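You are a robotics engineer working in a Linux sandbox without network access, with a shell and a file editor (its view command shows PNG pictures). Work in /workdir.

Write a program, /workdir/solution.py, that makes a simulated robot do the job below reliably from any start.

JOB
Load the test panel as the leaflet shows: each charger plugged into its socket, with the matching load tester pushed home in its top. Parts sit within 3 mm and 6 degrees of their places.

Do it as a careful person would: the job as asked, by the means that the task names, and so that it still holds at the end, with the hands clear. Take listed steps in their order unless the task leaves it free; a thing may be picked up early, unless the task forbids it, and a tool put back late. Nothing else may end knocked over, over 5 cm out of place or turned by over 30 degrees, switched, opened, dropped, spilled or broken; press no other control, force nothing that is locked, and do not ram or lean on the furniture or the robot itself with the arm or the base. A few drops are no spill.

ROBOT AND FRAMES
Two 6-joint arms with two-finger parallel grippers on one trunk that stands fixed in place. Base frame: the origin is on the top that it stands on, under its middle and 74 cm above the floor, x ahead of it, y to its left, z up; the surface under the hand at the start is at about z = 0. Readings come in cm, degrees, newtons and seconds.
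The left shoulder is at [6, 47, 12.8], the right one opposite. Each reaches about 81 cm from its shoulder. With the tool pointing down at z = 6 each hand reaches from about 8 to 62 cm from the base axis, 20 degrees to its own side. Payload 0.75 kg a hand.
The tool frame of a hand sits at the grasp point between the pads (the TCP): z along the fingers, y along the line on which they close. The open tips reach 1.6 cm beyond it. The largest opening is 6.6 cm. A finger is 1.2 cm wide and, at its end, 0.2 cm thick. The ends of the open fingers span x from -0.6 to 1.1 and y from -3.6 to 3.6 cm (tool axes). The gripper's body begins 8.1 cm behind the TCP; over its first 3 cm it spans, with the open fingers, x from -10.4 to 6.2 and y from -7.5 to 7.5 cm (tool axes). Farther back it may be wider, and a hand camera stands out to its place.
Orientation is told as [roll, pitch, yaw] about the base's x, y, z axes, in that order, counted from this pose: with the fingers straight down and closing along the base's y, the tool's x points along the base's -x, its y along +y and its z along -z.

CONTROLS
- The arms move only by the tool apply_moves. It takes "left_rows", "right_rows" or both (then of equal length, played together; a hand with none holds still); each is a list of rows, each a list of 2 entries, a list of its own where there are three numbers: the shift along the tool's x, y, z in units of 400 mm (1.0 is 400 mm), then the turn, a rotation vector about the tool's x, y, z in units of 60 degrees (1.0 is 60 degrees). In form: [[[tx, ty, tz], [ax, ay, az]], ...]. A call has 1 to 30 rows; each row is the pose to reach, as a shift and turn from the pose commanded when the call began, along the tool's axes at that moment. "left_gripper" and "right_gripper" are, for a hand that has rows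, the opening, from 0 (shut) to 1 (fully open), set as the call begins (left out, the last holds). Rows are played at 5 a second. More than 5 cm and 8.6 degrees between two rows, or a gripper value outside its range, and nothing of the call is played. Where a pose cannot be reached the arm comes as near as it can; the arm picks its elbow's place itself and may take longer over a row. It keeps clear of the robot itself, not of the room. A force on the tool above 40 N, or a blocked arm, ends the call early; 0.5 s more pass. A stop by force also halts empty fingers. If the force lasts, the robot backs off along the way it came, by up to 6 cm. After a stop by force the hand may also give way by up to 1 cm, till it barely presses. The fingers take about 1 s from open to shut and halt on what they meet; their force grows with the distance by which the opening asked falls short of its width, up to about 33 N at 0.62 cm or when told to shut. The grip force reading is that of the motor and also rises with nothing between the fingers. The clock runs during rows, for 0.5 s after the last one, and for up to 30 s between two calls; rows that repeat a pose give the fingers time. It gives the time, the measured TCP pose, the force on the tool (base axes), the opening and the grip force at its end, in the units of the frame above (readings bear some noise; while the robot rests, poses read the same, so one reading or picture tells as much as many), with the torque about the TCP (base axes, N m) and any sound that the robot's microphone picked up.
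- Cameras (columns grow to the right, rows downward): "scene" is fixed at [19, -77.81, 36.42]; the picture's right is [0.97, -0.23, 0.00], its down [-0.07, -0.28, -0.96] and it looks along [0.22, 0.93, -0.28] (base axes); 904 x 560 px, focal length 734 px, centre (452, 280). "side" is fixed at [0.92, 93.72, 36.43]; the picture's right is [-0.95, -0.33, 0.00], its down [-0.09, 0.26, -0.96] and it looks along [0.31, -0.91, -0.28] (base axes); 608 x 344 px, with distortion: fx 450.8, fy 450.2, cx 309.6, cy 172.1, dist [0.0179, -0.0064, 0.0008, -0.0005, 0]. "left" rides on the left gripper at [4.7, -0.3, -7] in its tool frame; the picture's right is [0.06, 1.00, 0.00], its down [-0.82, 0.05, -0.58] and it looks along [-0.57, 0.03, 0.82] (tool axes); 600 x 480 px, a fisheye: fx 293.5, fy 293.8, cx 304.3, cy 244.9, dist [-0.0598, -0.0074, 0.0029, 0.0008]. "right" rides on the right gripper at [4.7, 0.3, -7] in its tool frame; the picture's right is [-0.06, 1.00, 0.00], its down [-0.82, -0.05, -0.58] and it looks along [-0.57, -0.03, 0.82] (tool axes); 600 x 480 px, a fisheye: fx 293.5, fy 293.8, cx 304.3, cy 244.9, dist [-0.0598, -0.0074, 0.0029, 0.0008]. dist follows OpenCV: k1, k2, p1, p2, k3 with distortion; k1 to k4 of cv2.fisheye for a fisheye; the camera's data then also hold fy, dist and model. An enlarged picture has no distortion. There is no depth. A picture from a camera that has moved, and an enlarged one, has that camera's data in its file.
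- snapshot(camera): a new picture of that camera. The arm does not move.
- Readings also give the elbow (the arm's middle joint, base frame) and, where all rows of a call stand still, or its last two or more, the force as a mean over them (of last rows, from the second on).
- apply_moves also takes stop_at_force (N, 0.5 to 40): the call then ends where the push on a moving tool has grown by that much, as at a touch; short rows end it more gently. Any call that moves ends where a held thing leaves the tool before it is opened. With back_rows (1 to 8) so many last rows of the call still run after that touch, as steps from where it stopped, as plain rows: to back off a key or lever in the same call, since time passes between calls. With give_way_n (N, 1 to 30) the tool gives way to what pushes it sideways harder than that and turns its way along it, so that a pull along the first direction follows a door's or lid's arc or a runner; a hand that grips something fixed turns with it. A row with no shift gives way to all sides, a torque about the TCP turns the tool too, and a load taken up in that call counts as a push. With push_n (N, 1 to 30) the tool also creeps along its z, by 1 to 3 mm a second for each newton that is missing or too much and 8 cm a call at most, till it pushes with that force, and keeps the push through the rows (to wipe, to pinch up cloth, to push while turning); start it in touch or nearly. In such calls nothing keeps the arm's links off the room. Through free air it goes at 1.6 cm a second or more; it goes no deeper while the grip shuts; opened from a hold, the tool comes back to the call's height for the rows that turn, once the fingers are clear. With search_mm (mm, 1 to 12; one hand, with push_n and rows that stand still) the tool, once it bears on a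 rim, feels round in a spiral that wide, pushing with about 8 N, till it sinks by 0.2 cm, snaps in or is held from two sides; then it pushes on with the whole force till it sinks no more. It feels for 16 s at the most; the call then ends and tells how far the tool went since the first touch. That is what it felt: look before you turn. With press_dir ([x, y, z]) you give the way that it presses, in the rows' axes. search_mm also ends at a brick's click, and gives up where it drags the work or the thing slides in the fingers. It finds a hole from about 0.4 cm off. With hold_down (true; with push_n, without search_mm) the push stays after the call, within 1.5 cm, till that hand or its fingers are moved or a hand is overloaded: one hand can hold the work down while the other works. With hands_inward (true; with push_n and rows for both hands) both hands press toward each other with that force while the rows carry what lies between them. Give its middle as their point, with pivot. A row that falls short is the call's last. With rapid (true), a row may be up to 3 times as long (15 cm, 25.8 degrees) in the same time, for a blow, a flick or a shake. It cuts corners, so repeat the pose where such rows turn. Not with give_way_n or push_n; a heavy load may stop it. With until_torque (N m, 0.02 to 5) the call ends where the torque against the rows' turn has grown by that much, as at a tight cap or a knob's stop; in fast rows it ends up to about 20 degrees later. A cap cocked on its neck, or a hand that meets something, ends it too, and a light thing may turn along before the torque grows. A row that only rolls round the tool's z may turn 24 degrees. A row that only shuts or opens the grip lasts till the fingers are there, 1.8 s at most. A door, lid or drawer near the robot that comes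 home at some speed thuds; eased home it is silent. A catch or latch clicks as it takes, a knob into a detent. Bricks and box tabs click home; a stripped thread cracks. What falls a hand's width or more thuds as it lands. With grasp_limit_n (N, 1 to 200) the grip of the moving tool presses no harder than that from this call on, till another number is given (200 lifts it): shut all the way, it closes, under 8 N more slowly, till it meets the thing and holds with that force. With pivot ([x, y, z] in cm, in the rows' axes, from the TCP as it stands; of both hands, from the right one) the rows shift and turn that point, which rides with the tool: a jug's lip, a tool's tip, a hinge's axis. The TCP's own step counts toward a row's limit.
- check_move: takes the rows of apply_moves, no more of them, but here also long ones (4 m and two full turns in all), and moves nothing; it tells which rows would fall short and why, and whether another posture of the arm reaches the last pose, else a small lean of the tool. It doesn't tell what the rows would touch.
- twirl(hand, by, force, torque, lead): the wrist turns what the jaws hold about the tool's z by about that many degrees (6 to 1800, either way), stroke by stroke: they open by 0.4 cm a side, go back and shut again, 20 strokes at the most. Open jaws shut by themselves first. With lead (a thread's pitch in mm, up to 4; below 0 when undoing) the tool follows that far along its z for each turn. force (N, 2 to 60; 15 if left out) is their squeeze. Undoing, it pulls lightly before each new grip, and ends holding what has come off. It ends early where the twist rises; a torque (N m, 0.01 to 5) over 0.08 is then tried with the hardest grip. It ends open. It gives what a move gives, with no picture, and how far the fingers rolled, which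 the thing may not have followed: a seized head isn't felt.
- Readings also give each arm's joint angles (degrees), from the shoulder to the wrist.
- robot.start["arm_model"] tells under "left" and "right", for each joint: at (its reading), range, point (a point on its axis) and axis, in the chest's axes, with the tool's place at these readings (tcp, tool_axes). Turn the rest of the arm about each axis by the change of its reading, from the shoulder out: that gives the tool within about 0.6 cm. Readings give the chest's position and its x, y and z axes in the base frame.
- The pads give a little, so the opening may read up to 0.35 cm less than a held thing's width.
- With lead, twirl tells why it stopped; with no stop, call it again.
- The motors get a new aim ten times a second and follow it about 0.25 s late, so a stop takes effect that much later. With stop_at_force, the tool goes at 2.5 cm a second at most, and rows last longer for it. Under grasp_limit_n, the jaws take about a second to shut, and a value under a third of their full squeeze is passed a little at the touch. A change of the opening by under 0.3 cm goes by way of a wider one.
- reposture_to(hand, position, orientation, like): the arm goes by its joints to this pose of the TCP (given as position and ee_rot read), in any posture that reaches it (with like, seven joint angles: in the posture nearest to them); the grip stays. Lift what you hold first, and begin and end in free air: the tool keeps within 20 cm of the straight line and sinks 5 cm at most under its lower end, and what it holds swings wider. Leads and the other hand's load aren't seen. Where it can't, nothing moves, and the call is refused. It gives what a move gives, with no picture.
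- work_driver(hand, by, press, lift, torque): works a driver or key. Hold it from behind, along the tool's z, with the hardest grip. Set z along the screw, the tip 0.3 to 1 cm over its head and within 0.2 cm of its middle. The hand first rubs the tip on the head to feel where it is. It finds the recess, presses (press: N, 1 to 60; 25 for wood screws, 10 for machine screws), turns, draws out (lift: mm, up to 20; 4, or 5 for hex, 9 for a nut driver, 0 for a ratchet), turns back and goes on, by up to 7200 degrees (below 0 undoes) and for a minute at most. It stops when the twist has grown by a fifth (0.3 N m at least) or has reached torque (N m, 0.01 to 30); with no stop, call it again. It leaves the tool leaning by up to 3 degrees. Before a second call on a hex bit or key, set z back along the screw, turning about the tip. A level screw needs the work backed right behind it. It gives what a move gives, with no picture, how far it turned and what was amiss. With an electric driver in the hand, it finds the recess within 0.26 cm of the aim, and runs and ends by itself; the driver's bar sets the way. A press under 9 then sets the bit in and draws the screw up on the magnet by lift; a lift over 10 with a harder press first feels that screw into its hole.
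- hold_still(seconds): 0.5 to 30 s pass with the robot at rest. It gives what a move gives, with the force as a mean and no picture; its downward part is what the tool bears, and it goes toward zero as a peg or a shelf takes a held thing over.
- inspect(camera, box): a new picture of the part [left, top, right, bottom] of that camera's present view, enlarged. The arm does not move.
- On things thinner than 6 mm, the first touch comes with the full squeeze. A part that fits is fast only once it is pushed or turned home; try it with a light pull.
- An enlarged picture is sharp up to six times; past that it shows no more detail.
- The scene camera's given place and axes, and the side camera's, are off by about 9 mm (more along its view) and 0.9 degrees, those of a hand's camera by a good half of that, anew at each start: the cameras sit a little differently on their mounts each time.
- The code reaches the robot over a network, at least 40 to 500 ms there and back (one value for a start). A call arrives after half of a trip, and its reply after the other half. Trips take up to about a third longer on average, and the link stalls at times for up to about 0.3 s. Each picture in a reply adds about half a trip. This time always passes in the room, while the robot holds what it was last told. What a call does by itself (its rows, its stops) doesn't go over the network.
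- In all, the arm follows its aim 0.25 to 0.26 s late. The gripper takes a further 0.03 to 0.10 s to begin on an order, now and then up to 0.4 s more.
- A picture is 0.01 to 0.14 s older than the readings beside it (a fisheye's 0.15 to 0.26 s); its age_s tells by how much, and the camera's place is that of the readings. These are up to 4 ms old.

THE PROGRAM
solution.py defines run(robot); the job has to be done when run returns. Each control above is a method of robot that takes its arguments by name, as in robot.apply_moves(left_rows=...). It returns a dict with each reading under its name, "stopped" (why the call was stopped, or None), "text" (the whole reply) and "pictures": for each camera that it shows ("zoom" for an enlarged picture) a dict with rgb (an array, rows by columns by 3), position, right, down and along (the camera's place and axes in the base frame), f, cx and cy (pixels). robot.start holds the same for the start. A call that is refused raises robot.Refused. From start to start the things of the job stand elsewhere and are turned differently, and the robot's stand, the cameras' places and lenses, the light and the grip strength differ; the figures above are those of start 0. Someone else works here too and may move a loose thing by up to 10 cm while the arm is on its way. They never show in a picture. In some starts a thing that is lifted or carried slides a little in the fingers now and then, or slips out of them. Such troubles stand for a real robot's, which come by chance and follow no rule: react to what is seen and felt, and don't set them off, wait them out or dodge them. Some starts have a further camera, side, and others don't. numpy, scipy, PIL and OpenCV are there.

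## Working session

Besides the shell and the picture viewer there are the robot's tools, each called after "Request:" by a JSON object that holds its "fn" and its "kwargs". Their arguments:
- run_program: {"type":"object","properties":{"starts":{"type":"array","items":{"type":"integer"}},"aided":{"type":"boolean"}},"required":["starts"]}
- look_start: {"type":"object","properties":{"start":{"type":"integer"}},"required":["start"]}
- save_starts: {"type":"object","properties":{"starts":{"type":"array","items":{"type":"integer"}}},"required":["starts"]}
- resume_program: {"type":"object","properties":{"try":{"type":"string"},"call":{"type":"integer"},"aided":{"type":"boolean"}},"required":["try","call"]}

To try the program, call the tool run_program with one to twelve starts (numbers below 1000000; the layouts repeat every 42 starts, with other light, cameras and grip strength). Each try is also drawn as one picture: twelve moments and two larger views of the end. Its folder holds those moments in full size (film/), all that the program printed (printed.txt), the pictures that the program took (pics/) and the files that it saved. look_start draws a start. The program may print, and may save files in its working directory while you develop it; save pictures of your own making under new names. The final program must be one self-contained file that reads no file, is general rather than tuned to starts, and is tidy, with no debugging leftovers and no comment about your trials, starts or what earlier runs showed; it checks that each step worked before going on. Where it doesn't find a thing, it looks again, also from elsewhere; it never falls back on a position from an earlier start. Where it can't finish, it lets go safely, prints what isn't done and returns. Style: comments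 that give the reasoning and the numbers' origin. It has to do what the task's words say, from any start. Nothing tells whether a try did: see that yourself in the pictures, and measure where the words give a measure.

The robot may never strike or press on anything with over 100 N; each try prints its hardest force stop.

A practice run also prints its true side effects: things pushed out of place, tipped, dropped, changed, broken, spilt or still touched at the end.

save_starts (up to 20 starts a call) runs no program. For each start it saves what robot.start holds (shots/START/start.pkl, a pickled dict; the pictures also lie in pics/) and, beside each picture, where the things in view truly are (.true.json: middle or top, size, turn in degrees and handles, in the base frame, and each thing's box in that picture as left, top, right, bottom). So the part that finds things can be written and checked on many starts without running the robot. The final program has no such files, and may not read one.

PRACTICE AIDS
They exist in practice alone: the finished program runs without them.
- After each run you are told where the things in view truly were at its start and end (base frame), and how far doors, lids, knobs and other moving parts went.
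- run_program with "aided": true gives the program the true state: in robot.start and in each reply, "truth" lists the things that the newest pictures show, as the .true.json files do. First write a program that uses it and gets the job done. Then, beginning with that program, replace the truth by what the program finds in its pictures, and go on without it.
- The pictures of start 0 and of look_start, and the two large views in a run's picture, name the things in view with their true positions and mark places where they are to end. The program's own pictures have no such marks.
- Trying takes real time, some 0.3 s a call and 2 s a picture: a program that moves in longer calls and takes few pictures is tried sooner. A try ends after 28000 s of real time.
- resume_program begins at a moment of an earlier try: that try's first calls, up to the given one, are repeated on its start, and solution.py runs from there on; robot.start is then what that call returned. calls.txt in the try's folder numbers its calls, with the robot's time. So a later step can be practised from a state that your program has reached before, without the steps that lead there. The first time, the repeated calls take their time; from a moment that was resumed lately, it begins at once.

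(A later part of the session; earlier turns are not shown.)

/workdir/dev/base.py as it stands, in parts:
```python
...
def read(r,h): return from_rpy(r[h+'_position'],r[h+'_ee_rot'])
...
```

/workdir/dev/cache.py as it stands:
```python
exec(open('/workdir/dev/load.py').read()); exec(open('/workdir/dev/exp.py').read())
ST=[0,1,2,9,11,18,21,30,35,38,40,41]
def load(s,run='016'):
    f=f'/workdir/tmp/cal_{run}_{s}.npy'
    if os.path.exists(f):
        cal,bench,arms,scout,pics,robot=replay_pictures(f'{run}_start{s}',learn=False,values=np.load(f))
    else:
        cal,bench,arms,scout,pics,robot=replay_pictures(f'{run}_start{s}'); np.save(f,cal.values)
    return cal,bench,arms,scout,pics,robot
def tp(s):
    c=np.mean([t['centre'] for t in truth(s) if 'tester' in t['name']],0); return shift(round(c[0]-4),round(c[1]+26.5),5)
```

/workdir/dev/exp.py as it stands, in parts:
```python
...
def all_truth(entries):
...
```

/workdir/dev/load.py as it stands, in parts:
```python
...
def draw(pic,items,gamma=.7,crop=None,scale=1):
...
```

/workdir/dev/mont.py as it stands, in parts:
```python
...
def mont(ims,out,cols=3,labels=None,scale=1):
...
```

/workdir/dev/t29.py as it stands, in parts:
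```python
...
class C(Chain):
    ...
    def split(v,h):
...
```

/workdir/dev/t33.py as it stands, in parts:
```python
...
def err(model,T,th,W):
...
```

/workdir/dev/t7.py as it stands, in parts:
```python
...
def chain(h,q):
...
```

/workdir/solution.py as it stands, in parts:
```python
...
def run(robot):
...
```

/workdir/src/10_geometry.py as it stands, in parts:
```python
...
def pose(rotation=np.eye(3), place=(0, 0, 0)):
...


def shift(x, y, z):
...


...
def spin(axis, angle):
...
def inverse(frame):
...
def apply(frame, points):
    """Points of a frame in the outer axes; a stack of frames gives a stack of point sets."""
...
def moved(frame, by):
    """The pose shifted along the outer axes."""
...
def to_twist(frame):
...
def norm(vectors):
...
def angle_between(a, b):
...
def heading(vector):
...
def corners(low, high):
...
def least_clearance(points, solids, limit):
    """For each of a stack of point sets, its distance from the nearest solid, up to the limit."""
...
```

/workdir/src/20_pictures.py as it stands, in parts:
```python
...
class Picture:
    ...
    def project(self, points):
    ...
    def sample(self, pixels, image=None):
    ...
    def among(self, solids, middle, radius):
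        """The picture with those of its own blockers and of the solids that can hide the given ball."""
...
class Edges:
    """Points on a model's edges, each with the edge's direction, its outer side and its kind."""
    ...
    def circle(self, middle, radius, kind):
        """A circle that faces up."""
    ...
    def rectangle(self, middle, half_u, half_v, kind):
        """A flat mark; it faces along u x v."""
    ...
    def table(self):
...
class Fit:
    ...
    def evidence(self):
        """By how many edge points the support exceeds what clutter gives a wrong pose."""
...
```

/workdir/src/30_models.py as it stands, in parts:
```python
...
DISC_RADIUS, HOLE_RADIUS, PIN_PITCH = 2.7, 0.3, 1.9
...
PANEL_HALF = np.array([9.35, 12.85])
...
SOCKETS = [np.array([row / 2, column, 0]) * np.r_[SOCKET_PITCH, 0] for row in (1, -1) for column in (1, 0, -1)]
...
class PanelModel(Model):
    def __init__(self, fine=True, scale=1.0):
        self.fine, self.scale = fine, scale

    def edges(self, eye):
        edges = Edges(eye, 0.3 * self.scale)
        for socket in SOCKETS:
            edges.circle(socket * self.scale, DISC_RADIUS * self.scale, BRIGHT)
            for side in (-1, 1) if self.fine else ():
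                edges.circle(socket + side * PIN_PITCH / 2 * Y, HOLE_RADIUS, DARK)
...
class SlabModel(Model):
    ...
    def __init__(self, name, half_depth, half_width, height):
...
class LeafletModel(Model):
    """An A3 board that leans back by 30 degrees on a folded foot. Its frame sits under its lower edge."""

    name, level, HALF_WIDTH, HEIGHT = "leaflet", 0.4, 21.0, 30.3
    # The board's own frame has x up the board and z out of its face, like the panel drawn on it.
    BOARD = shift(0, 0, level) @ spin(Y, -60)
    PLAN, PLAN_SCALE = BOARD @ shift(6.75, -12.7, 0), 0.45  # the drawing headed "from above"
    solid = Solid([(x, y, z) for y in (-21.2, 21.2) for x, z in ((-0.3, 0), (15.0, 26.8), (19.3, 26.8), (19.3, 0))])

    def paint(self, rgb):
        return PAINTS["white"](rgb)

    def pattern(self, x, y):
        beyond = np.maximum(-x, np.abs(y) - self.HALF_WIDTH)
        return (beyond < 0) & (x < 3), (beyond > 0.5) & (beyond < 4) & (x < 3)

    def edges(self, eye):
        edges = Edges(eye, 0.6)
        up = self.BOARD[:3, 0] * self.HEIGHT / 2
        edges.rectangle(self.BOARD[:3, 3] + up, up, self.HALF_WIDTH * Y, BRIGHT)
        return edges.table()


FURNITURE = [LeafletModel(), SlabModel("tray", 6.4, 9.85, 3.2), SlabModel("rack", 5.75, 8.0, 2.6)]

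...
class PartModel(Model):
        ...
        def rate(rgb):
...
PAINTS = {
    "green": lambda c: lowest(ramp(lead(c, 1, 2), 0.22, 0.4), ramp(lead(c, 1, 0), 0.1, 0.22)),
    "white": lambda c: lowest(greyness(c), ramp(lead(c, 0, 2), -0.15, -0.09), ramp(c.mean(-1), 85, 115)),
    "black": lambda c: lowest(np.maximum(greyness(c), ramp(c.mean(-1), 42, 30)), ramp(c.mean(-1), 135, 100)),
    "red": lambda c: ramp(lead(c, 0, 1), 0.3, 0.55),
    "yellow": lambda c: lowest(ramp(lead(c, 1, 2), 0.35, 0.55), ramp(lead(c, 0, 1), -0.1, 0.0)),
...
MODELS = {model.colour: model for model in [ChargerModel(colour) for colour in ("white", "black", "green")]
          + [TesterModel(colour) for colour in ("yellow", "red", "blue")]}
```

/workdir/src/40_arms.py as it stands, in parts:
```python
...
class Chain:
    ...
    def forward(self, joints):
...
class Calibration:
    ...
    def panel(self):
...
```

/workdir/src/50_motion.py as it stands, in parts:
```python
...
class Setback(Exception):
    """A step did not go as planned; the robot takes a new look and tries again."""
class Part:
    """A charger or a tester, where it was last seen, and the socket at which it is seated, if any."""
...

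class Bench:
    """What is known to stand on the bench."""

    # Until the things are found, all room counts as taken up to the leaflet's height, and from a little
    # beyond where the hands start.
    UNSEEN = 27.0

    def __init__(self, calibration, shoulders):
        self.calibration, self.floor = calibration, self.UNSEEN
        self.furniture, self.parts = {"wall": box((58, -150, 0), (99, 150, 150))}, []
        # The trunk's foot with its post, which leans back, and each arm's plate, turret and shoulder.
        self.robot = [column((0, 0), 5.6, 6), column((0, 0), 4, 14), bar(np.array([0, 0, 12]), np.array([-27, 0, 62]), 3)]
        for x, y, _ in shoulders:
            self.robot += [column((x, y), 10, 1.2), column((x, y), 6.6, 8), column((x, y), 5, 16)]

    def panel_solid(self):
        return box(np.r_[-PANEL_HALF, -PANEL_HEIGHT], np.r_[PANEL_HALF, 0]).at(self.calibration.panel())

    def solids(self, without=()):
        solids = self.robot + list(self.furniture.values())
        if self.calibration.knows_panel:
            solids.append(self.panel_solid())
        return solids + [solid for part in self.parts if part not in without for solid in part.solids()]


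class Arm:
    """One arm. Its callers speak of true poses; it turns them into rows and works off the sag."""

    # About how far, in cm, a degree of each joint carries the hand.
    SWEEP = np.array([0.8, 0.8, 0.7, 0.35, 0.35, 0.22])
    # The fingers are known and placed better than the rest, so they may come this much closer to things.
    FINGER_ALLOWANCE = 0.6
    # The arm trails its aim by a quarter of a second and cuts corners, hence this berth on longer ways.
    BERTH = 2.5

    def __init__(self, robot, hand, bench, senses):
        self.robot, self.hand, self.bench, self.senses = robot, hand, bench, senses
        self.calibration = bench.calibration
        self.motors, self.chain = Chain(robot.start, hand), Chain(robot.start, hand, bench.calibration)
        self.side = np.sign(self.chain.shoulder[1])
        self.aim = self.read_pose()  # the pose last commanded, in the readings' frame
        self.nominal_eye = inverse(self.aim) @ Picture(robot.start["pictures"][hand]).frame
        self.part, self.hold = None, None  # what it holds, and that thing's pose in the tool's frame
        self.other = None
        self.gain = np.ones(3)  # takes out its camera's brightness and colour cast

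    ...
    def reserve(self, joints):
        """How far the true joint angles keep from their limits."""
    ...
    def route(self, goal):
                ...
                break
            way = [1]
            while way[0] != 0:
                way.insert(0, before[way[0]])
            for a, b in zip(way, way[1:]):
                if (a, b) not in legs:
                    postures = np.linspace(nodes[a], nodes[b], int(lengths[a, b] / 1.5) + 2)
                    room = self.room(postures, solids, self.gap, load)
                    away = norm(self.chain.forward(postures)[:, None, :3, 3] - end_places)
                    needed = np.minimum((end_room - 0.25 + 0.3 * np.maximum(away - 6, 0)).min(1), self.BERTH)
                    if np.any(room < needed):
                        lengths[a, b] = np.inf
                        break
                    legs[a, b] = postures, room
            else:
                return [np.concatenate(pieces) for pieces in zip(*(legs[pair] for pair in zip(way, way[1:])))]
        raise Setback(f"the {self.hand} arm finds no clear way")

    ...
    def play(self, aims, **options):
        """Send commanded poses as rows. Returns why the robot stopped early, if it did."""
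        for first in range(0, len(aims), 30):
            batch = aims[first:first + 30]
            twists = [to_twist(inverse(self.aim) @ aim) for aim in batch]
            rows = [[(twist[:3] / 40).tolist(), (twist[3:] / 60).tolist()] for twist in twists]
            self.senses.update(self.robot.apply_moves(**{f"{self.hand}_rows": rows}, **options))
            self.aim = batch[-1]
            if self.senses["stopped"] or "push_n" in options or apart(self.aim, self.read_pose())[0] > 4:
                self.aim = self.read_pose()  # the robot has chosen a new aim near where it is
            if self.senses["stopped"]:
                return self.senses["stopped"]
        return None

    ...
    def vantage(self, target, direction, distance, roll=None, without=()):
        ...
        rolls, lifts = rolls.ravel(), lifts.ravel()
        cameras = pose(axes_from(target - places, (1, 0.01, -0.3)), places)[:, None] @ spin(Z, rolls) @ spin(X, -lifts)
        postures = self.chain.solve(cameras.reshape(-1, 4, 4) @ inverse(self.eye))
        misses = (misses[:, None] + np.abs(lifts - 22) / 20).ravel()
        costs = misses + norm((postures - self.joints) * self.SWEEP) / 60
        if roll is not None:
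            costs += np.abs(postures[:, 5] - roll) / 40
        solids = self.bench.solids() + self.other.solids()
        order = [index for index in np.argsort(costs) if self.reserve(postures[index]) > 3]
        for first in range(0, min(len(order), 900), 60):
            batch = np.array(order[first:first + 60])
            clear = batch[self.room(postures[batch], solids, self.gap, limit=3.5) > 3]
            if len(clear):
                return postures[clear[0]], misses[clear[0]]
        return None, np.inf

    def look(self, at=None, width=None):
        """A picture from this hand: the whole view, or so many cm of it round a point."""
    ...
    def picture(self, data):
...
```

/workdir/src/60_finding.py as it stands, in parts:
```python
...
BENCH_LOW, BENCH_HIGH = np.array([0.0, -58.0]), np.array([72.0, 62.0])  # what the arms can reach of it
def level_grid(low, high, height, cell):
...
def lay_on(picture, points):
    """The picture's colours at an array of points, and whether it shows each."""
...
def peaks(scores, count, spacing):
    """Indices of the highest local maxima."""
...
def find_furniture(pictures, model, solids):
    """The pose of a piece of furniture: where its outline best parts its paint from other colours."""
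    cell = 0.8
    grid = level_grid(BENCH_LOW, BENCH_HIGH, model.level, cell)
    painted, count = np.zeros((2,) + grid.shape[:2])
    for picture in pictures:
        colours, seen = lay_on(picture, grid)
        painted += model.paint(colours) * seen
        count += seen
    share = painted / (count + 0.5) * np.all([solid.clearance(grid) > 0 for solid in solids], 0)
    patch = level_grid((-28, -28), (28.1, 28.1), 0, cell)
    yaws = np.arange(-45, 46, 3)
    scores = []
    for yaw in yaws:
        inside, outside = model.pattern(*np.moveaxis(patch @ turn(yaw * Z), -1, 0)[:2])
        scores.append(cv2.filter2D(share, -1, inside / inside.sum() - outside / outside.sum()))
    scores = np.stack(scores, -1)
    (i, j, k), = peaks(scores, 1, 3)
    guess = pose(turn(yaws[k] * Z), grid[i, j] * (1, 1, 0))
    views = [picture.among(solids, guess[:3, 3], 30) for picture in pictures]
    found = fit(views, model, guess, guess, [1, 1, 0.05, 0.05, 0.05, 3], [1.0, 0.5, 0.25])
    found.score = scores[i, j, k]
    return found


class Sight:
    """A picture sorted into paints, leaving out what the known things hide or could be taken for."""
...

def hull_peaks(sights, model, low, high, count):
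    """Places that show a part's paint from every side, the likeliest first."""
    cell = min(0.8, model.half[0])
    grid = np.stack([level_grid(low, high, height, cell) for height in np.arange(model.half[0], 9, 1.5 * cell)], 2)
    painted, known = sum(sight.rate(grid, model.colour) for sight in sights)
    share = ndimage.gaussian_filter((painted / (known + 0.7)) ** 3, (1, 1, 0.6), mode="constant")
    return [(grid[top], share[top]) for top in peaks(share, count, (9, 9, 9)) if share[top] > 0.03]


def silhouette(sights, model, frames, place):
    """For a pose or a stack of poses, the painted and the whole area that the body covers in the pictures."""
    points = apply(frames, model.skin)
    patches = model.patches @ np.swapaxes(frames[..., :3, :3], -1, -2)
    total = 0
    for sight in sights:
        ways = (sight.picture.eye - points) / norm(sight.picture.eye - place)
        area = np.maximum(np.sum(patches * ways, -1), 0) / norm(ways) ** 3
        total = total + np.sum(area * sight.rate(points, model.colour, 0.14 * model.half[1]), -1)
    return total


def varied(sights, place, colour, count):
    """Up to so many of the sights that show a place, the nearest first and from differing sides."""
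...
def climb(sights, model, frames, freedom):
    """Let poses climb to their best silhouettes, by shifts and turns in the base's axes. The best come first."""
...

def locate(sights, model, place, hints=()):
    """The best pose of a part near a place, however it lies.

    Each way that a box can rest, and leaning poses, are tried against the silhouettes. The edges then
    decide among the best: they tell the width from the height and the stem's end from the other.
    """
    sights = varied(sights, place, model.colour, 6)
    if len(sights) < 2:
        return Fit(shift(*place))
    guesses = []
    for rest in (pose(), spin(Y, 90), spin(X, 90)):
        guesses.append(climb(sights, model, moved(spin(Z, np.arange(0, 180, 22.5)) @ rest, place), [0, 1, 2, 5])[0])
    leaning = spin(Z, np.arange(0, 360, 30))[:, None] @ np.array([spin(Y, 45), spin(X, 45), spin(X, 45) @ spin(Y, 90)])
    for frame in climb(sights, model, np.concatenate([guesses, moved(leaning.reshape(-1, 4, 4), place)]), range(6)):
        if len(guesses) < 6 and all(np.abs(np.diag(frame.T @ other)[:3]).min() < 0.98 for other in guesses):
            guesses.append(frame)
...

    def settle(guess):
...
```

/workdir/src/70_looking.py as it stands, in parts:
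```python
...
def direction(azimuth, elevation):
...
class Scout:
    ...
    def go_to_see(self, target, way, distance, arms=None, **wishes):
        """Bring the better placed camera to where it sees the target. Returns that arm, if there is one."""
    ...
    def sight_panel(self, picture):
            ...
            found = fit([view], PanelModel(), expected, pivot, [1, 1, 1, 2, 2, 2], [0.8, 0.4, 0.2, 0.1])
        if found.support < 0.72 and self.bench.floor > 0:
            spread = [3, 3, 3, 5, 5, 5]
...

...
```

```bash
cd /workdir; git init -q . 2>/dev/null; cat > .gitignore <<'E'
runs
shots
tmp
pics
start0
__pycache__
*.pkl
E
git add -A >/dev/null; git commit -qm "perception and motion" 2>&1 | tail -1
cat > dev/t37.py <<'E'
exec(open('/workdir/dev/cache.py').read())
for s in ST:
    cal,bench,arms,scout,pics,robot=load(s)
    L=find_furniture(scout.pictures[:19],FURNITURE[0],bench.robot).frame; plan=L@LeafletModel.PLAN
    p=[p for p in pics if p.fisheye is None][0]
    fits=[fit([p],PanelModel(False,.45),plan@shift(x,y,0),plan,[1,1,.6,1.5,1.5,1.5],[.6,.3,.15]) for x in(-.7,.7) for y in (-.7,.7)]
    r=max(fits,key=Fit.evidence)
    print(s,[round(f.support,2) for f in fits],r.count,to_twist(inverse(plan)@r.frame))
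    col=lambda pts:np.median(p.sample(p.project(apply(r.frame,pts))),0)
    paper=col(np.outer(np.linspace(-4,4,9),X)-7.6*Y); 
    if s in(0,21):
      print(paper)
      for k in SOCKETS: print(col([k*.45])*210/paper, col([k*.45+(x,y,0) for x in(-.3,0,.3) for y in(-.75,.75)])*210/paper)
E
python3 dev/t37.py
```

```text
bash: line 119: git: command not found
0 [0.15, 0.14, 0.17, 0.18] 336 [0.92 0.84 1.56 0.41 0.7  0.15]
[175.   175.99 170.37]
[ 88.71  98.91 105.69] [ 88.18  98.01 105.73]
[75.72 81.09 79.97] [ 86.26  96.24 103.6 ]
[168.29 167.34 162.65] [ 85.78  96.06 102.62]
[125.16 128.78 123.96] [ 86.74 112.19 104.45]
[161.75 161.5  153.44] [121.4  127.41 125.73]
[156.13 155.74 148.23] [ 85.01  95.33 102.62]
1 [0.17, 0.16, 0.17, 0.15] 336 [-0.55 -0.54  1.31  0.44  1.39 -0.27]
2 [0.18, 0.2, 0.21, 0.22] 336 [ 1.03  0.76  1.86  0.5  -0.1   0.08]
9 [0.18, 0.19, 0.19, 0.19] 336 [-0.6   0.61  1.37  0.61  1.22 -0.07]
11 [0.18, 0.19, 0.17, 0.19] 336 [ 1.03  0.77  1.85  1.32 -0.74  0.01]
18 [0.2, 0.19, 0.2, 0.2] 336 [ 1.02  0.82  1.84  0.49 -0.07  0.14]
21 [0.12, 0.11, 0.11, 0.1] 336 [-0.86 -0.62 -0.13  0.06  0.02 -0.29]
[155.91 156.43 150.75]
[137.2  138.69 137.5 ] [112.27 110.87 104.74]
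[127.5  127.62 124.04] [ 86.17  96.29 104.32]
[105.77 120.41  93.28] [ 86.33  98.18 103.09]
[ 79.08 111.59  57.72] [ 84.22  94.73 101.75]
[148.51 148.89 148.42] [111.21 107.61 101.77]
[114.71 115.82 112.38] [ 84.02  94.61 102.79]
30 [0.13, 0.12, 0.11, 0.15] 336 [ 0.87  0.58  0.42  0.02 -0.5  -0.01]
35 [0.11, 0.81, 0.14, 0.13] 336 [-0.43  0.11  0.16 -0.02 -0.55  0.3 ]
38 [0.21, 0.22, 0.21, 0.2] 336 [-0.54  0.71  1.93  0.84 -0.12 -0.09]
40 [0.18, 0.19, 0.18, 0.18] 336 [-0.54  0.79  1.92  1.    0.22 -0.04]
41 [0.11, 0.12, 0.1, 0.1] 336 [-0.93  0.53 -0.8  -0.64 -0.33 -2.04]bash: git: command not found
```

```bash
cd /workdir; rm .gitignore; mkdir -p bak; cp -r src bak/01
python3 - <<'E'
import re
p='src/30_models.py'; s=open(p).read()
s=s.replace('''    def __init__(self, fine=True, scale=1.0):
        self.fine, self.scale = fine, scale

    def edges(self, eye):
        edges = Edges(eye, 0.3 * self.scale)
        for socket in SOCKETS:
            edges.circle(socket * self.scale, DISC_RADIUS * self.scale, BRIGHT)
''','''    def __init__(self, fine=True):
        self.fine = fine

    def edges(self, eye):
        edges = Edges(eye, 0.3)
        for socket in SOCKETS:
            edges.circle(socket, DISC_RADIUS, BRIGHT)
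''')
s=s.replace('''    PLAN, PLAN_SCALE = BOARD @ shift(6.75, -12.7, 0), 0.45  # the drawing headed "from above"
''','')
s=s.replace('''FURNITURE = [''','''class PlanModel(Model):
    """The leaflet's drawing headed "from above": the loaded panel, dark on white paper."""

    SCALE, ON_LEAFLET = 0.45, LeafletModel.BOARD @ shift(6.3, -12.6, 0)

    def edges(self, eye):
        edges = Edges(eye, 0.2)
        edges.rectangle(np.zeros(3), *(np.diag(PANEL_HALF * self.SCALE) @ (X, Y)), DARK)
        for socket in SOCKETS:
            edges.circle(socket * self.SCALE, DISC_RADIUS * self.SCALE, ANY)
        return edges.table()


FURNITURE = [''')
open(p,'w').write(s)
E
cat > dev/t37.py <<'E'
exec(open('/workdir/dev/cache.py').read())
ims=[]
for s in ST:
    cal,bench,arms,scout,pics,robot=load(s)
    L=find_furniture(scout.pictures[:19],FURNITURE[0],bench.robot).frame; plan=L@PlanModel.ON_LEAFLET
    p=[p for p in pics if p.fisheye is None][0]
    fits=[fit([p],PlanModel(),plan@shift(x,y,0),plan,[1,1,.6,1.5,1.5,1.5],[1,.6,.3,.15]) for x in(-.7,.7) for y in (-.7,.7)]
    r=max(fits,key=Fit.evidence)
    print(s,[round(f.support,2) for f in fits],r.count,to_twist(inverse(plan)@r.frame)); ims.append(draw(p,[(PlanModel(),r.frame)]))
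    col=lambda pts:np.median(p.sample(p.project(apply(r.frame,pts))),0)
    paper=col(np.outer(np.linspace(-4,4,9),X)-6.6*Y); 
    if s in(0,21):
      print(paper)
      for k in SOCKETS: print(col([k*.45])*210/paper, col([k*.45+(x,y,0) for x in(-.3,0,.3) for y in(-.75,.75)])*210/paper)
mont(ims[:4],'tmp/a.png',2)
E
python3 dev/t37.py
```

```text
0 [0.3, 0.42, 0.82, 0.82] 396 [ 0.4  -0.02  0.62  0.03  0.84 -0.03]
[174.8  175.92 170.29]
[193.46 158.14  37.57] [179.84 180.4  180.53]
[161.51  45.86  47.22] [42.57 43.65 45.89]
[ 43.52  74.52 148.96] [ 80.54 125.69  49.53]
[ 44.31  75.81 149.53] [ 81.56 126.92  50.1 ]
[190.66 157.21  37.7 ] [176.4  178.23 178.68]
[159.95  45.3   46.52] [42.74 44.18 46.07]
1 [0.32, 0.42, 0.81, 0.81] 396 [ 0.52  0.1   0.57  0.2   0.81 -0.05]
2 [0.45, 0.44, 0.84, 0.84] 396 [ 0.42 -0.04  0.63  0.25  1.22 -0.1 ]
9 [0.43, 0.44, 0.82, 0.82] 396 [0.44 0.03 0.49 0.12 1.06 0.01]
11 [0.32, 0.43, 0.82, 0.82] 396 [0.44 0.06 0.59 0.04 0.98 0.07]
18 [0.44, 0.44, 0.83, 0.83] 396 [ 0.46  0.01  0.67  0.24  1.05 -0.01]
21 [0.4, 0.4, 0.77, 0.77] 396 [ 0.35 -0.12  0.43  0.29  0.77 -0.07]
[156.42 156.02 151.78]
[193.1  157.94  34.44] [181.38 182.54 182.42]
[164.79  45.86  45.32] [40.88 42.1  44.64]
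[ 40.1   72.23 149.05] [ 79.31 125.26  46.82]
[ 42.18  74.68 149.8 ] [ 79.29 125.47  47.95]
[191.61 156.51  32.98] [178.66 179.92 178.86]
[158.45  43.81  43.25] [39.24 40.44 42.74]
30 [0.3, 0.41, 0.78, 0.78] 396 [ 0.42  0.11  0.5   0.21  0.88 -0.02]
35 [0.81, 0.81, 0.35, 0.33] 396 [0.17 0.03 0.74 0.22 0.71 0.25]
38 [0.44, 0.44, 0.83, 0.83] 396 [ 0.42 -0.05  0.62  0.26  1.1  -0.  ]
40 [0.33, 0.42, 0.82, 0.82] 396 [ 0.43 -0.03  0.66  0.4   0.96  0.02]
41 [0.29, 0.4, 0.76, 0.76] 396 [ 0.48  0.07  0.41  0.25  0.56 -0.04]
```

View /workdir/tmp/a.png

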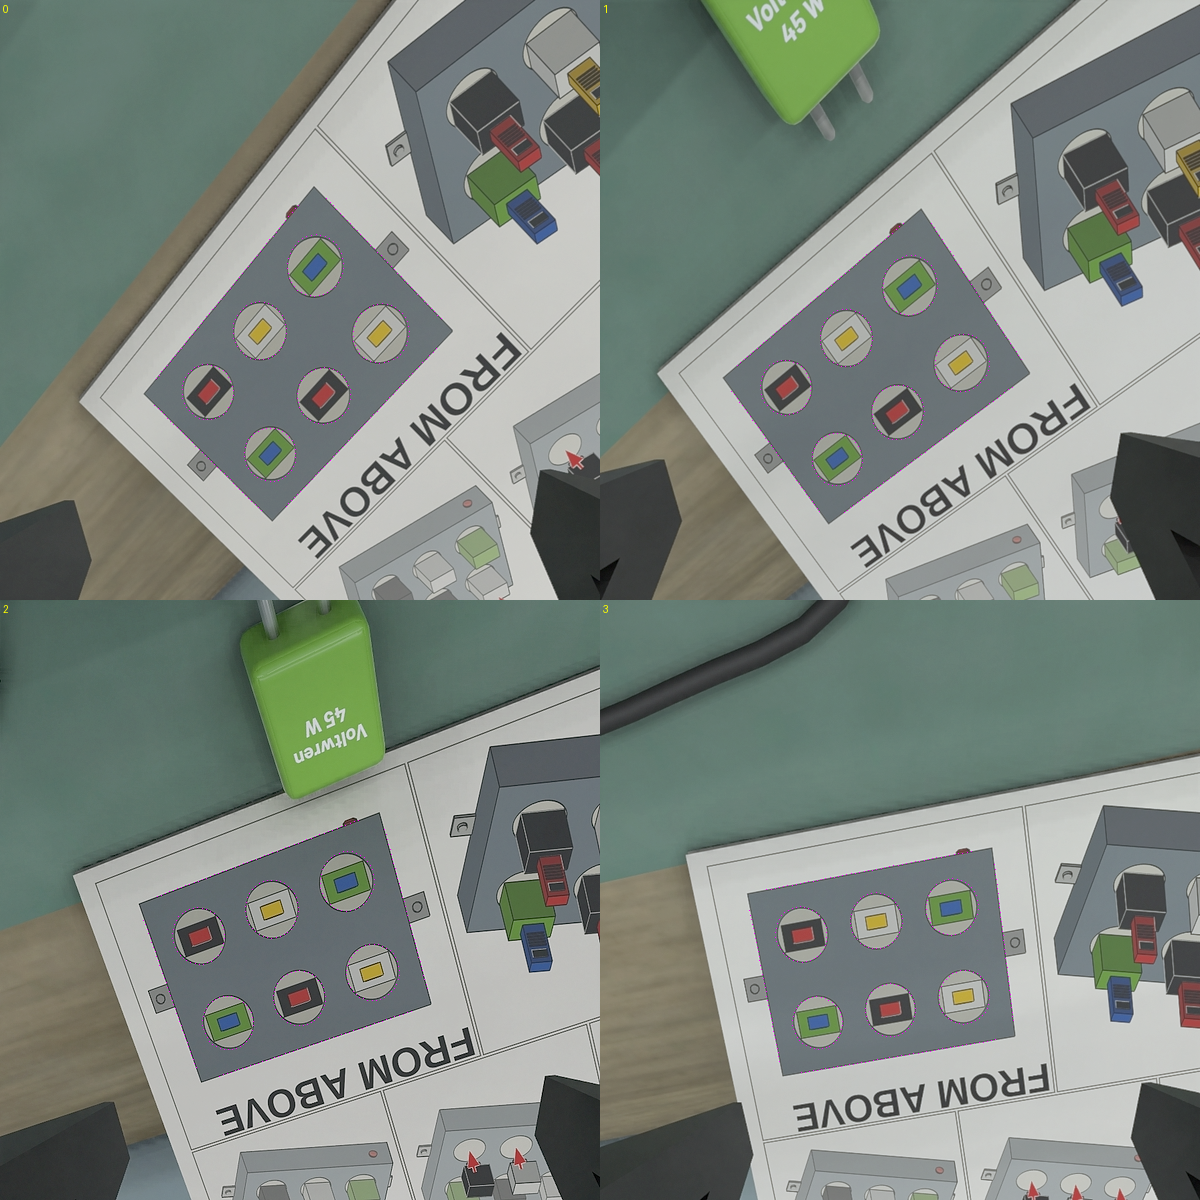

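```bash
cd /workdir; python3 - <<'E'
p='src/30_models.py'; s=open(p).read()
s=s.replace("shift(6.3, -12.6, 0)","shift(6.7, -12.6, 0.5)")
open(p,'w').write(s)

p='src/60_finding.py'; s=open(p).read()
s=s.replace('''    found = fit(views, model, guess, guess, [1, 1, 0.05, 0.05, 0.05, 3], [1.0, 0.5, 0.25])
    found.score = scores[i, j, k]
    return found
''','''    return max((fit(views, model, guess @ spin(Z, yaw), guess, [1, 1, 0.05, 0.05, 0.05, 3], [1.0, 0.5, 0.25], guess)
                for yaw in (-3, 0, 3)), key=Fit.evidence)


def read_plan(picture, expected):
    """For each socket its charger's and its tester's colour as the leaflet's drawing has them, if it is clear."""
    found = max((fit([picture], PlanModel(), expected @ shift(x, y, 0), expected, [1, 1, 0.6, 1.5, 1.5, 1.5],
                     [1, 0.6, 0.3, 0.15]) for x in (-1, 0, 1) for y in (-1, 0, 1)), key=Fit.evidence)

    def colour_at(points):
        return np.median(lay_on(picture, apply(found.frame, points))[0], 0)
    gain = 210 / colour_at(np.outer(np.arange(-4, 5), X) - 6.6 * Y)  # by the bare paper beside the drawing
    # A tester is drawn in the middle of its socket, and its charger shows 0.75 cm to either side.
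    spots = {"charger": corners((-0.3, -0.75, 0), (0.3, 0.75, 0)), "tester": np.zeros((1, 3))}
    layout = []
    for socket in SOCKETS:
        layout.append({})
        for kind, offsets in spots.items():
            colour = gain * colour_at(socket * PlanModel.SCALE + offsets)
            names = [name for name, model in MODELS.items() if model.kind == kind and PAINTS[name](colour) > 0.5]
            if len(names) != 1 or found.support < 0.6:
                return None
            layout[-1][kind] = MODELS[names[0]]
    return layout
''')
a=s.index('def hull_peaks'); b=s.index('def silhouette')
s=s[:a]+'''def resting_places(bench):
    """A grid of places, and which of them are near enough above the bench or a thing for a part to lie there."""
    grid = np.stack([level_grid(BENCH_LOW, BENCH_HIGH, height, 0.7) for height in np.arange(0.7, 13, 1.1)], 2)
    props = [bench.panel_solid(), bench.furniture["tray"], bench.furniture["rack"]]
    props += [part.solids()[0] for part in bench.parts if part.socket is not None]
    points = grid.reshape(-1, 1, 3)
    possible = np.minimum(least_clearance(points, props, 4), points[:, 0, 2] + 1) < 4
    possible &= least_clearance(points, bench.robot + [bench.furniture["wall"]], 2) > 1
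    return grid, possible.reshape(grid.shape[:3])


def hull_peaks(sights, model, grid, possible, count):
    """Places that show a part's paint from every side, the likeliest first."""
    painted, known = sum(sight.rate(grid[possible], model.colour) for sight in sights)
    share = np.zeros(possible.shape)
    share[possible] = (painted / (known + 0.7)) ** 3
    share = ndimage.gaussian_filter(share, (1, 1, 0.6), mode="constant")
    return [grid[top] for top in peaks(share, count, (9, 9, 9)) if share[top] > 0.03]


'''+s[b:]
a=s.index('def locate')
s=s[:a]+'''def guess_poses(sights, model, place):
    """The best silhouettes among each way that a box can rest and among leaning poses."""
    guesses = [climb(sights, model, moved(spin(Z, np.arange(0, 180, 22.5)) @ rest, place), [0, 1, 2, 5])[0]
               for rest in (pose(), spin(Y, 90), spin(X, 90))]
    leaning = spin(Z, np.arange(0, 360, 30))[:, None] @ np.array([spin(Y, 45), spin(X, 45), spin(X, 45) @ spin(Y, 90)])
    for frame in climb(sights, model, np.concatenate([guesses, moved(leaning.reshape(-1, 4, 4), place)]), range(6)):
        if len(guesses) < 6 and all(np.abs(np.diag(frame.T @ other)[:3]).min() < 0.98 for other in guesses):
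            guesses.append(frame)
    return guesses + [guesses[1] @ spin(X, 90)]


class Find:
    """Where a part seems to be.

    `merit` is the edges' support, cut down if the outline is not filled with the part's paint: parts
    reach 0.5 to 0.85 and shadows or print stay under 0.4. `lead` is how much better the edges bear
    out this pose than any with the stem pointing another way.
    """

    def __init__(self, frame, merit=0.0, lead=0.0):
        self.frame, self.merit, self.lead = frame, merit, lead


def locate(sights, model, place, hint=None):
    """The best pose of a part near a place, however it lies.

    The silhouettes propose poses, unless the hint is good as it is. The edges then decide among them:
    they tell the width from the height and the stem's end from the other.
    """
    sights = varied(sights, place, model.colour, 6)
    if len(sights) < 2:
        return Find(shift(*place))
    views = [sight.picture.among(sight.solids, place, 6) for sight in sights]

    def settle(guess):
        return fit(views, model, guess, guess, [1, 1, 1, 15, 15, 15], [0.6, 0.45, 0.3])
    fits = [] if hint is None else [settle(settle(hint).frame)]
    if not fits or fits[0].support < 0.68:
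        fits = sorted(fits + [settle(guess) for guess in guess_poses(sights, model, place)], key=Fit.evidence)
        fits += [settle(one.frame @ spin(X, 180)) for one in fits[-3:]]
    best = max(fits, key=Fit.evidence)
    fits += [settle(best.frame @ spin(X, quarter)) for quarter in range(0, 360, 90)]
    best = settle(max(fits, key=Fit.evidence).frame)
    rival = max([one.evidence() for one in fits if angle_between(one.frame[:3, 2], best.frame[:3, 2]) > 30] + [0])
    painted, whole = silhouette(sights, model, best.frame, place)
    return Find(best.frame, best.support * min(painted / (whole + 5) / 0.62, 1), best.evidence() - rival)
'''
open(p,'w').write(s)

p='src/50_motion.py'; s=open(p).read()
s=s.replace('''        self.furniture, self.parts = {"wall": box((58, -150, 0), (99, 150, 150))}, []
''','''        self.furniture, self.leaflet, self.parts = {"wall": wall_at(58)}, None, []
''')
s=s.replace('''class Bench:''','''def wall_at(x):
    return box((x, -150, 0), (150, 150, 150))


class Bench:''')
s=s.replace('''    BERTH = 2.5
''','''    BERTH = 2.5
    # On its way the TCP keeps this high, so that it and its load pass over loose things wherever they lie.
    CRUISE = 12.0
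''')
s=s.replace('''                    away = norm(self.chain.forward(postures)[:, None, :3, 3] - end_places)
                    needed = np.minimum((end_room - 0.25 + 0.3 * np.maximum(away - 6, 0)).min(1), self.BERTH)
                    if np.any(room < needed):
''','''                    places = self.chain.forward(postures)[:, None, :3, 3]
                    away = norm(places - end_places)
                    needed = np.minimum((end_room - 0.25 + 0.3 * np.maximum(away - 6, 0)).min(1), self.BERTH)
                    height = np.minimum((end_places[:, 2] - 0.5 + 0.4 * np.maximum(away - 4, 0)).min(1), self.CRUISE)
                    if np.any(room < needed) or np.any(places[:, 0, 2] < height):
''')
s=s.replace('''        order = [index for index in np.argsort(costs) if self.reserve(postures[index]) > 3]
        for first in range(0, min(len(order), 900), 60):
            batch = np.array(order[first:first + 60])
''','''        order = np.argsort(costs)
        order = order[(self.reserve(postures) > 3)[order] & (self.chain.forward(postures)[order, 2, 3] > self.CRUISE)]
        for first in range(0, min(len(order), 900), 60):
            batch = order[first:first + 60]
''')
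s=s.replace('''            self.senses.update(self.robot.apply_moves(**{f"{self.hand}_rows": rows}, **options))
''','''            reply = self.robot.apply_moves(**{f"{self.hand}_rows": rows}, **options)
            self.senses.update(reply)
            self.heard += str(reply.get("heard", ""))
''')
s=s.replace('''        self.other = None
''','''        self.other, self.heard = None, ""
''')
open(p,'w').write(s)

p='src/70_looking.py'; s=open(p).read()
s=s.replace("if found.support < 0.72 and self.bench.floor > 0:","if found.support < 0.72 and self.bench.floor == Bench.UNSEEN:")
s+='''
    def find_furniture(self):
        """Put the leaflet, the tray and the rack into the bench's model. Tells whether all were clear."""
        bench, solids, clear = self.bench, self.bench.robot + [self.bench.panel_solid()], True
        for model in FURNITURE:
            found = find_furniture(self.pictures, model, solids)
            clear &= found.support > 0.5  # they reach 0.67 and more
            if found.support > 0.5 or model.name not in bench.furniture:
                bench.furniture[model.name] = model.solid.at(found.frame)
                if model.name == "leaflet":  # its foot reaches back to the wall's pipes
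                    bench.leaflet, bench.furniture["wall"] = found.frame, wall_at(found.frame[0, 3] + 15)
            solids.append(bench.furniture[model.name])
        return clear

    def find_parts(self, wanted):
        """Find the loose parts anew; `wanted` lists their models. Tells whether all were found."""
        bench, doubts = self.bench, []
        bench.parts = [part for part in bench.parts if part.socket is not None]
        sights = [Sight(picture, bench) for picture in self.pictures]
        places = resting_places(bench)

        def missing(model):
            return wanted.count(model) - sum(part.model is model and part.socket is None for part in bench.parts)

        def is_new(found, model):
            return all(norm(part.place - found.frame[:3, 3]) > model.half[0] for part in bench.parts)
        for model in dict.fromkeys(wanted):
            for place in hull_peaks(sights, model, *places, missing(model) + 3):
                if missing(model) > 0:
                    found = locate(sights, model, place)
                    if found.merit > 0.55 and is_new(found, model):
                        bench.parts.append(Part(model, found.frame))
                    else:
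                        doubts.append((found.merit, len(doubts), Part(model, found.frame)))
        for merit, _, part in sorted(doubts, reverse=True):
            if merit > 0.2 and missing(part.model) > 0:
                found = self.look_closely(part)
                if found.merit > 0.45 and is_new(found, part.model):
                    bench.parts.append(Part(part.model, found.frame))
        return not any(missing(model) > 0 for model in wanted)

    def look_closely(self, part):
        """Take enlarged views of a part from several sides till its pose is beyond doubt."""
        nearest = min(self.arms, key=lambda arm: norm(arm.chain.shoulder - part.place))
        azimuth = heading(nearest.chain.shoulder - part.place)
        sights, found = [], Find(part.frame)
        for swing, elevation in ((50, 55), (-50, 55), (180, 75), (110, 50), (-110, 50)):
            arm = self.go_to_see(part.place, direction(azimuth + swing, elevation), 24, without=[part])
            if arm is not None:
                sights.append(Sight(arm.look(part.place, 15), self.bench, without=[part]))
            if arm is not None and len(sights) > 1:
                found = locate(sights, part.model, part.place, part.frame)
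                if found.merit < 0.25 or found.merit > 0.55 and found.lead > 12:
                    break
        return found

    def read_leaflet(self):
        """For each socket, the models of the charger and of the tester that belong there."""
        plan = self.bench.leaflet @ PlanModel.ON_LEAFLET
        for azimuth, elevation in ((180, 45), (215, 45), (150, 55), (180, 70)):
            arm = self.go_to_see(plan[:3, 3], self.bench.leaflet[:3, :3] @ direction(azimuth, elevation), 27)
            layout = arm and read_plan(arm.look(plan[:3, 3], 22), plan)
            if layout:
                return layout
        raise Setback("the leaflet cannot be read")
'''
open(p,'w').write(s)
E
cat > dev/t38.py <<'E'
exec(open('/workdir/dev/t33.py').read().split("if __name__")[0])
first=int(sys.argv[1])
for s in map(int,sys.argv[2:]):
    cal,bench,arms,scout,pics,robot=load(s); W=cal.panel()@inverse(tp(s)); th=all_truth(robot.old); t0=time.process_time()
    scout.pictures=scout.pictures[first:19]; ok=scout.find_furniture(); t1=time.process_time()
    lay=read_plan([p for p in pics if p.fisheye is None][0],bench.leaflet@PlanModel.ON_LEAFLET)
    print('start',s,ok,lay and ''.join(l['charger'].colour[0]+l['tester'].colour[0] for l in lay))
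    def lc(part): print('   doubt',part,part.place); return Find(part.frame)
    scout.look_closely=lc; old=locate
    def locate(sights,m,place,hint=None):
        r=old(sights,m,place,hint); e=err(m,r.frame,th,W)
        import re; mm=re.search(r'd=([\d.]+) dyaw=(\S+) tilt=(\d+)/(\d+)',e)
        if r.merit<.6 or float(mm[1])>.35 or abs(int(mm[3])-int(mm[4]))>8 or r.lead<8: print('  ',m.colour,place,'merit',round(r.merit,2),'lead',round(r.lead),e)
        return r
    ok=scout.find_parts(2*list(MODELS.values())); locate=old
    print('  ',ok,'time',round(t1-t0,1),round(time.process_time()-t1,1))
E
(python3 dev/t38.py 0 0 9 1 2 11 18 > tmp/o1 2>&1 & python3 dev/t38.py 0 21 30 35 38 40 41 > tmp/o2 2>&1; wait); cat tmp/o1 tmp/o2
```

```text
start 0 True wybrgbgbwybr
   black [44.1 15.5  5.1] merit 0.45 lead 6 d=1.80 dyaw=1 tilt=165/17
   black [50.4 12.7  1.8] merit 0.59 lead 124 d=0.04 dyaw=0 tilt=90/90
   black [43.4 -9.7  0.7] merit 0.45 lead 4 d=21.85 dyaw=-80 tilt=90/90
   black [ 16.1 -41.9   1.8] merit 0.33 lead 11 d=66.80 dyaw=-81 tilt=20/17
   black [23.1 38.6  0.7] merit 0.11 lead 5 d=32.71 dyaw=-41 tilt=109/17
   doubt black charger [42.15 -7.74 -2.34]
   doubt black charger [43.66 16.21  4.09]
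   doubt black charger [ 15.05 -44.13   1.87]
   False time 5.7 59.7
start 9 True wybrgbgbwybr
   black [13.3 35.1  1.8] merit 0.51 lead 103 d=0.07 dyaw=43 tilt=91/90
   black [35.  17.6  1.8] merit 0.6 lead 113 d=0.06 dyaw=-0 tilt=89/90
   black [ 28.7 -15.3   0.7] merit 0.46 lead 17 d=31.74 dyaw=-84 tilt=154/90
   black [12.6 12.   1.8] merit 0.17 lead -4 d=23.06 dyaw=1 tilt=141/90
   black [16.8 43.5  0.7] merit 0.44 lead 20 d=10.24 dyaw=67 tilt=81/90
   green [34.3 24.6  1.8] merit 0.59 lead 103 d=0.10 dyaw=0 tilt=91/90
   doubt black charger [13.53 34.54  2.24]
   doubt black charger [ 26.82 -13.5   -1.2 ]
   doubt black charger [14.77 44.48  0.13]
   False time 5.3 55.4
start 1 True wybrgbgbwybr
   True time 5.4 45.2
start 2 True wybrgbgbwybr
   True time 4.5 40.3
start 11 True wybrgbgbwybr
   black [29.4 38.6  1.8] merit 0.58 lead 154 d=0.11 dyaw=-1 tilt=92/90
   black [49.7 10.6  1.8] merit 0.53 lead 106 d=0.08 dyaw=-0 tilt=91/90
   black [39.9 13.4  4. ] merit 0.34 lead 18 d=10.13 dyaw=38 tilt=94/90
   black [ 43.4 -14.6   0.7] merit 0.5 lead 25 d=24.52 dyaw=5 tilt=155/90
   black [43.4 -2.7  0.7] merit 0.55 lead 8 d=17.84 dyaw=5 tilt=165/90
   True time 5.6 52.4
start 18 True wybrgbgbwybr
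   yellow [ 33.6 -36.3   5.1] merit 0.52 lead 5 d=3.24 dyaw=-7 tilt=112/0
   doubt yellow tester [ 33.35 -34.58   6.34]
   False time 4.7 46.3
start 21 True wybrgbgbwybr
   black [45.5 25.3  1.8] merit 0.59 lead 145 d=0.14 dyaw=-1 tilt=93/90
   True time 5.7 52.6
start 30 True wybrgbgbwybr
   True time 5.6 53.2
start 35 True wybrgbgbwybr
   black [31.5 -2.7  1.8] merit 0.6 lead 86 d=0.14 dyaw=-0 tilt=91/90
   True time 5.2 45.6
start 38 True wybrgbgbwybr
   True time 5.6 38.2
start 40 True wybrgbgbwybr
   True time 5.6 40.8
start 41 True wybrgbgbwybr
   black [37.1 30.9  1.8] merit 0.53 lead 138 d=0.13 dyaw=-0 tilt=91/90
   black [39.9  3.6  1.8] merit 0.57 lead 113 d=0.10 dyaw=-1 tilt=92/90
   black [56.  61.   2.9] merit 0.35 lead -1 d=37.31 dyaw=60 tilt=99/90
   black [ 32.9 -15.3   0.7] merit 0.42 lead 2 d=18.54 dyaw=-46 tilt=85/90
   black [44.1 61.   2.9] merit 0.36 lead 4 d=33.54 dyaw=-70 tilt=94/90
   green [ 9.1 23.2  1.8] merit 0.57 lead 127 d=0.04 dyaw=-1 tilt=94/90
   blue [ 23.1 -30.7   5.1] merit 0.6 lead 57 d=0.16 dyaw=-2 tilt=1/0
   doubt black charger [37.35 32.64  1.27]
   doubt black charger [ 31.08 -12.54   1.05]
   doubt black charger [44.54 64.86  1.79]
   doubt black charger [54.64 64.21  2.38]
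   False time 5.6 57.5
```

```bash
cd /workdir; cat > dev/t39.py <<'E'
exec(open('/workdir/dev/t33.py').read().split("if __name__")[0])
import cProfile,pstats
s=18
cal,bench,arms,scout,pics,robot=load(s); W=cal.panel()@inverse(tp(s)); th=all_truth(robot.old)
scout.pictures=scout.pictures[:19]; scout.find_furniture()
sights=[Sight(p,bench) for p in scout.pictures]; m=MODELS['yellow']; place=np.array([33.6,-36.3,5.1])
ss=varied(sights,place,'yellow',6)
for g in guess_poses(ss,m,place): print(g[:3,3],g[:3,2],silhouette(ss,m,g,place))
print([t['centre'] for t in th if 'yellow' in t['name']])
r=locate(sights,m,place); mont([draw(x.picture,[(m,r.frame)],scale=3,crop=300) for x in ss],'tmp/a.png',3)
scout.look_closely=lambda p:Find(p.frame)
cProfile.run('scout.find_parts(2*list(MODELS.values()))','tmp/prof'); pstats.Stats('tmp/prof').sort_stats('cumtime').print_stats(32)
E
python3 dev/t39.py | cut -c1-150
```

```text
[ 33.49 -35.75   4.34] [0. 0. 1.] [28.61 39.99]
[ 33.35 -35.68   5.4 ] [-0.17  0.99  0.  ] [31.08 58.79]
[ 33.43 -35.74   5.53] [ 0.12 -0.99  0.  ] [28.22 45.43]
[ 33.4  -35.66   5.73] [-0.11  0.9   0.42] [26.21 37.47]
[ 33.44 -35.31   5.05] [ 0.02 -0.37  0.93] [30.7  49.39]
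[ 33.45 -35.79   5.64] [ 0.09 -0.92 -0.39] [25.49 36.76]
[ 33.35 -35.68   5.4 ] [0.99 0.17 0.  ] [20.29 66.73]
[[40.6, -35.8, 3.8], [33.4, -35.8, 3.8]]
Mon Dec 21 20:02:28 2026    tmp/prof

         18699711 function calls in 54.100 seconds

   Ordered by: cumulative time
   List reduced from 351 to 32 due to restriction <32>

   ncalls  tottime  percall  cumtime  percall filename:lineno(function)
        1    0.000    0.000   54.100   54.100 {built-in method builtins.exec}
        1    0.015    0.015   54.100   54.100 <string>:1(<module>)
        1    0.001    0.001   54.085   54.085 /workdir/src/70_looking.py:119(find_parts)
       12    0.003    0.000   43.947    3.662 /workdir/src/60_finding.py:217(locate)
      160    0.003    0.000   33.089    0.207 /workdir/src/60_finding.py:228(settle)
      160    2.044    0.013   33.086    0.207 /workdir/src/20_pictures.py:177(fit)
     2880    0.090    0.000   17.312    0.006 /workdir/src/30_models.py:139(edges)
     4266    0.457    0.000   15.086    0.004 /workdir/src/20_pictures.py:122(block)
    54180    2.023    0.000   13.811    0.000 /workdir/src/20_pictures.py:111(rod)
     2430    1.038    0.000   13.326    0.005 /workdir/src/60_finding.py:119(rate)
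       12    0.002    0.000   10.498    0.875 /workdir/src/60_finding.py:194(guess_poses)
       48    0.067    0.001   10.482    0.218 /workdir/src/60_finding.py:178(climb)
      348    1.238    0.004   10.310    0.030 /workdir/src/60_finding.py:153(silhouette)
   704776   10.260    0.000   10.260    0.000 {method 'reduce' of 'numpy.ufunc' objects}
    36990    4.013    0.000    7.504    0.000 /workdir/src/20_pictures.py:28(project)
   423904    2.120    0.000    7.316    0.000 /workdir/src/10_geometry.py:72(norm)
        6    0.008    0.001    7.037    1.173 /workdir/src/60_finding.py:144(hull_peaks)
       36    0.012    0.000    6.718    0.187 {built-in method builtins.sum}
      120    0.294    0.002    6.705    0.056 /workdir/src/60_finding.py:146(<genexpr>)
    38820    2.779    0.000    4.957    0.000 /workdir/src/10_geometry.py:118(entry)
     1386    0.035    0.000    4.945    0.004 /workdir/src/30_models.py:185(add_marks)
     2880    1.102    0.000    3.248    0.001 /workdir/src/20_pictures.py:141(edge_evidence)
     2880    0.158    0.000    3.131    0.001 /workdir/src/30_models.py:146(likeness)
     5760    0.266    0.000    3.130    0.001 /workdir/src/20_pictures.py:66(shows)
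   269208    0.827    0.000    2.974    0.000 /workdir/src/10_geometry.py:76(unit)
       19    0.045    0.002    2.774    0.146 /workdir/src/60_finding.py:97(__init__)
    38250    0.103    0.000    2.671    0.000 /workdir/src/10_geometry.py:126(hides)
```

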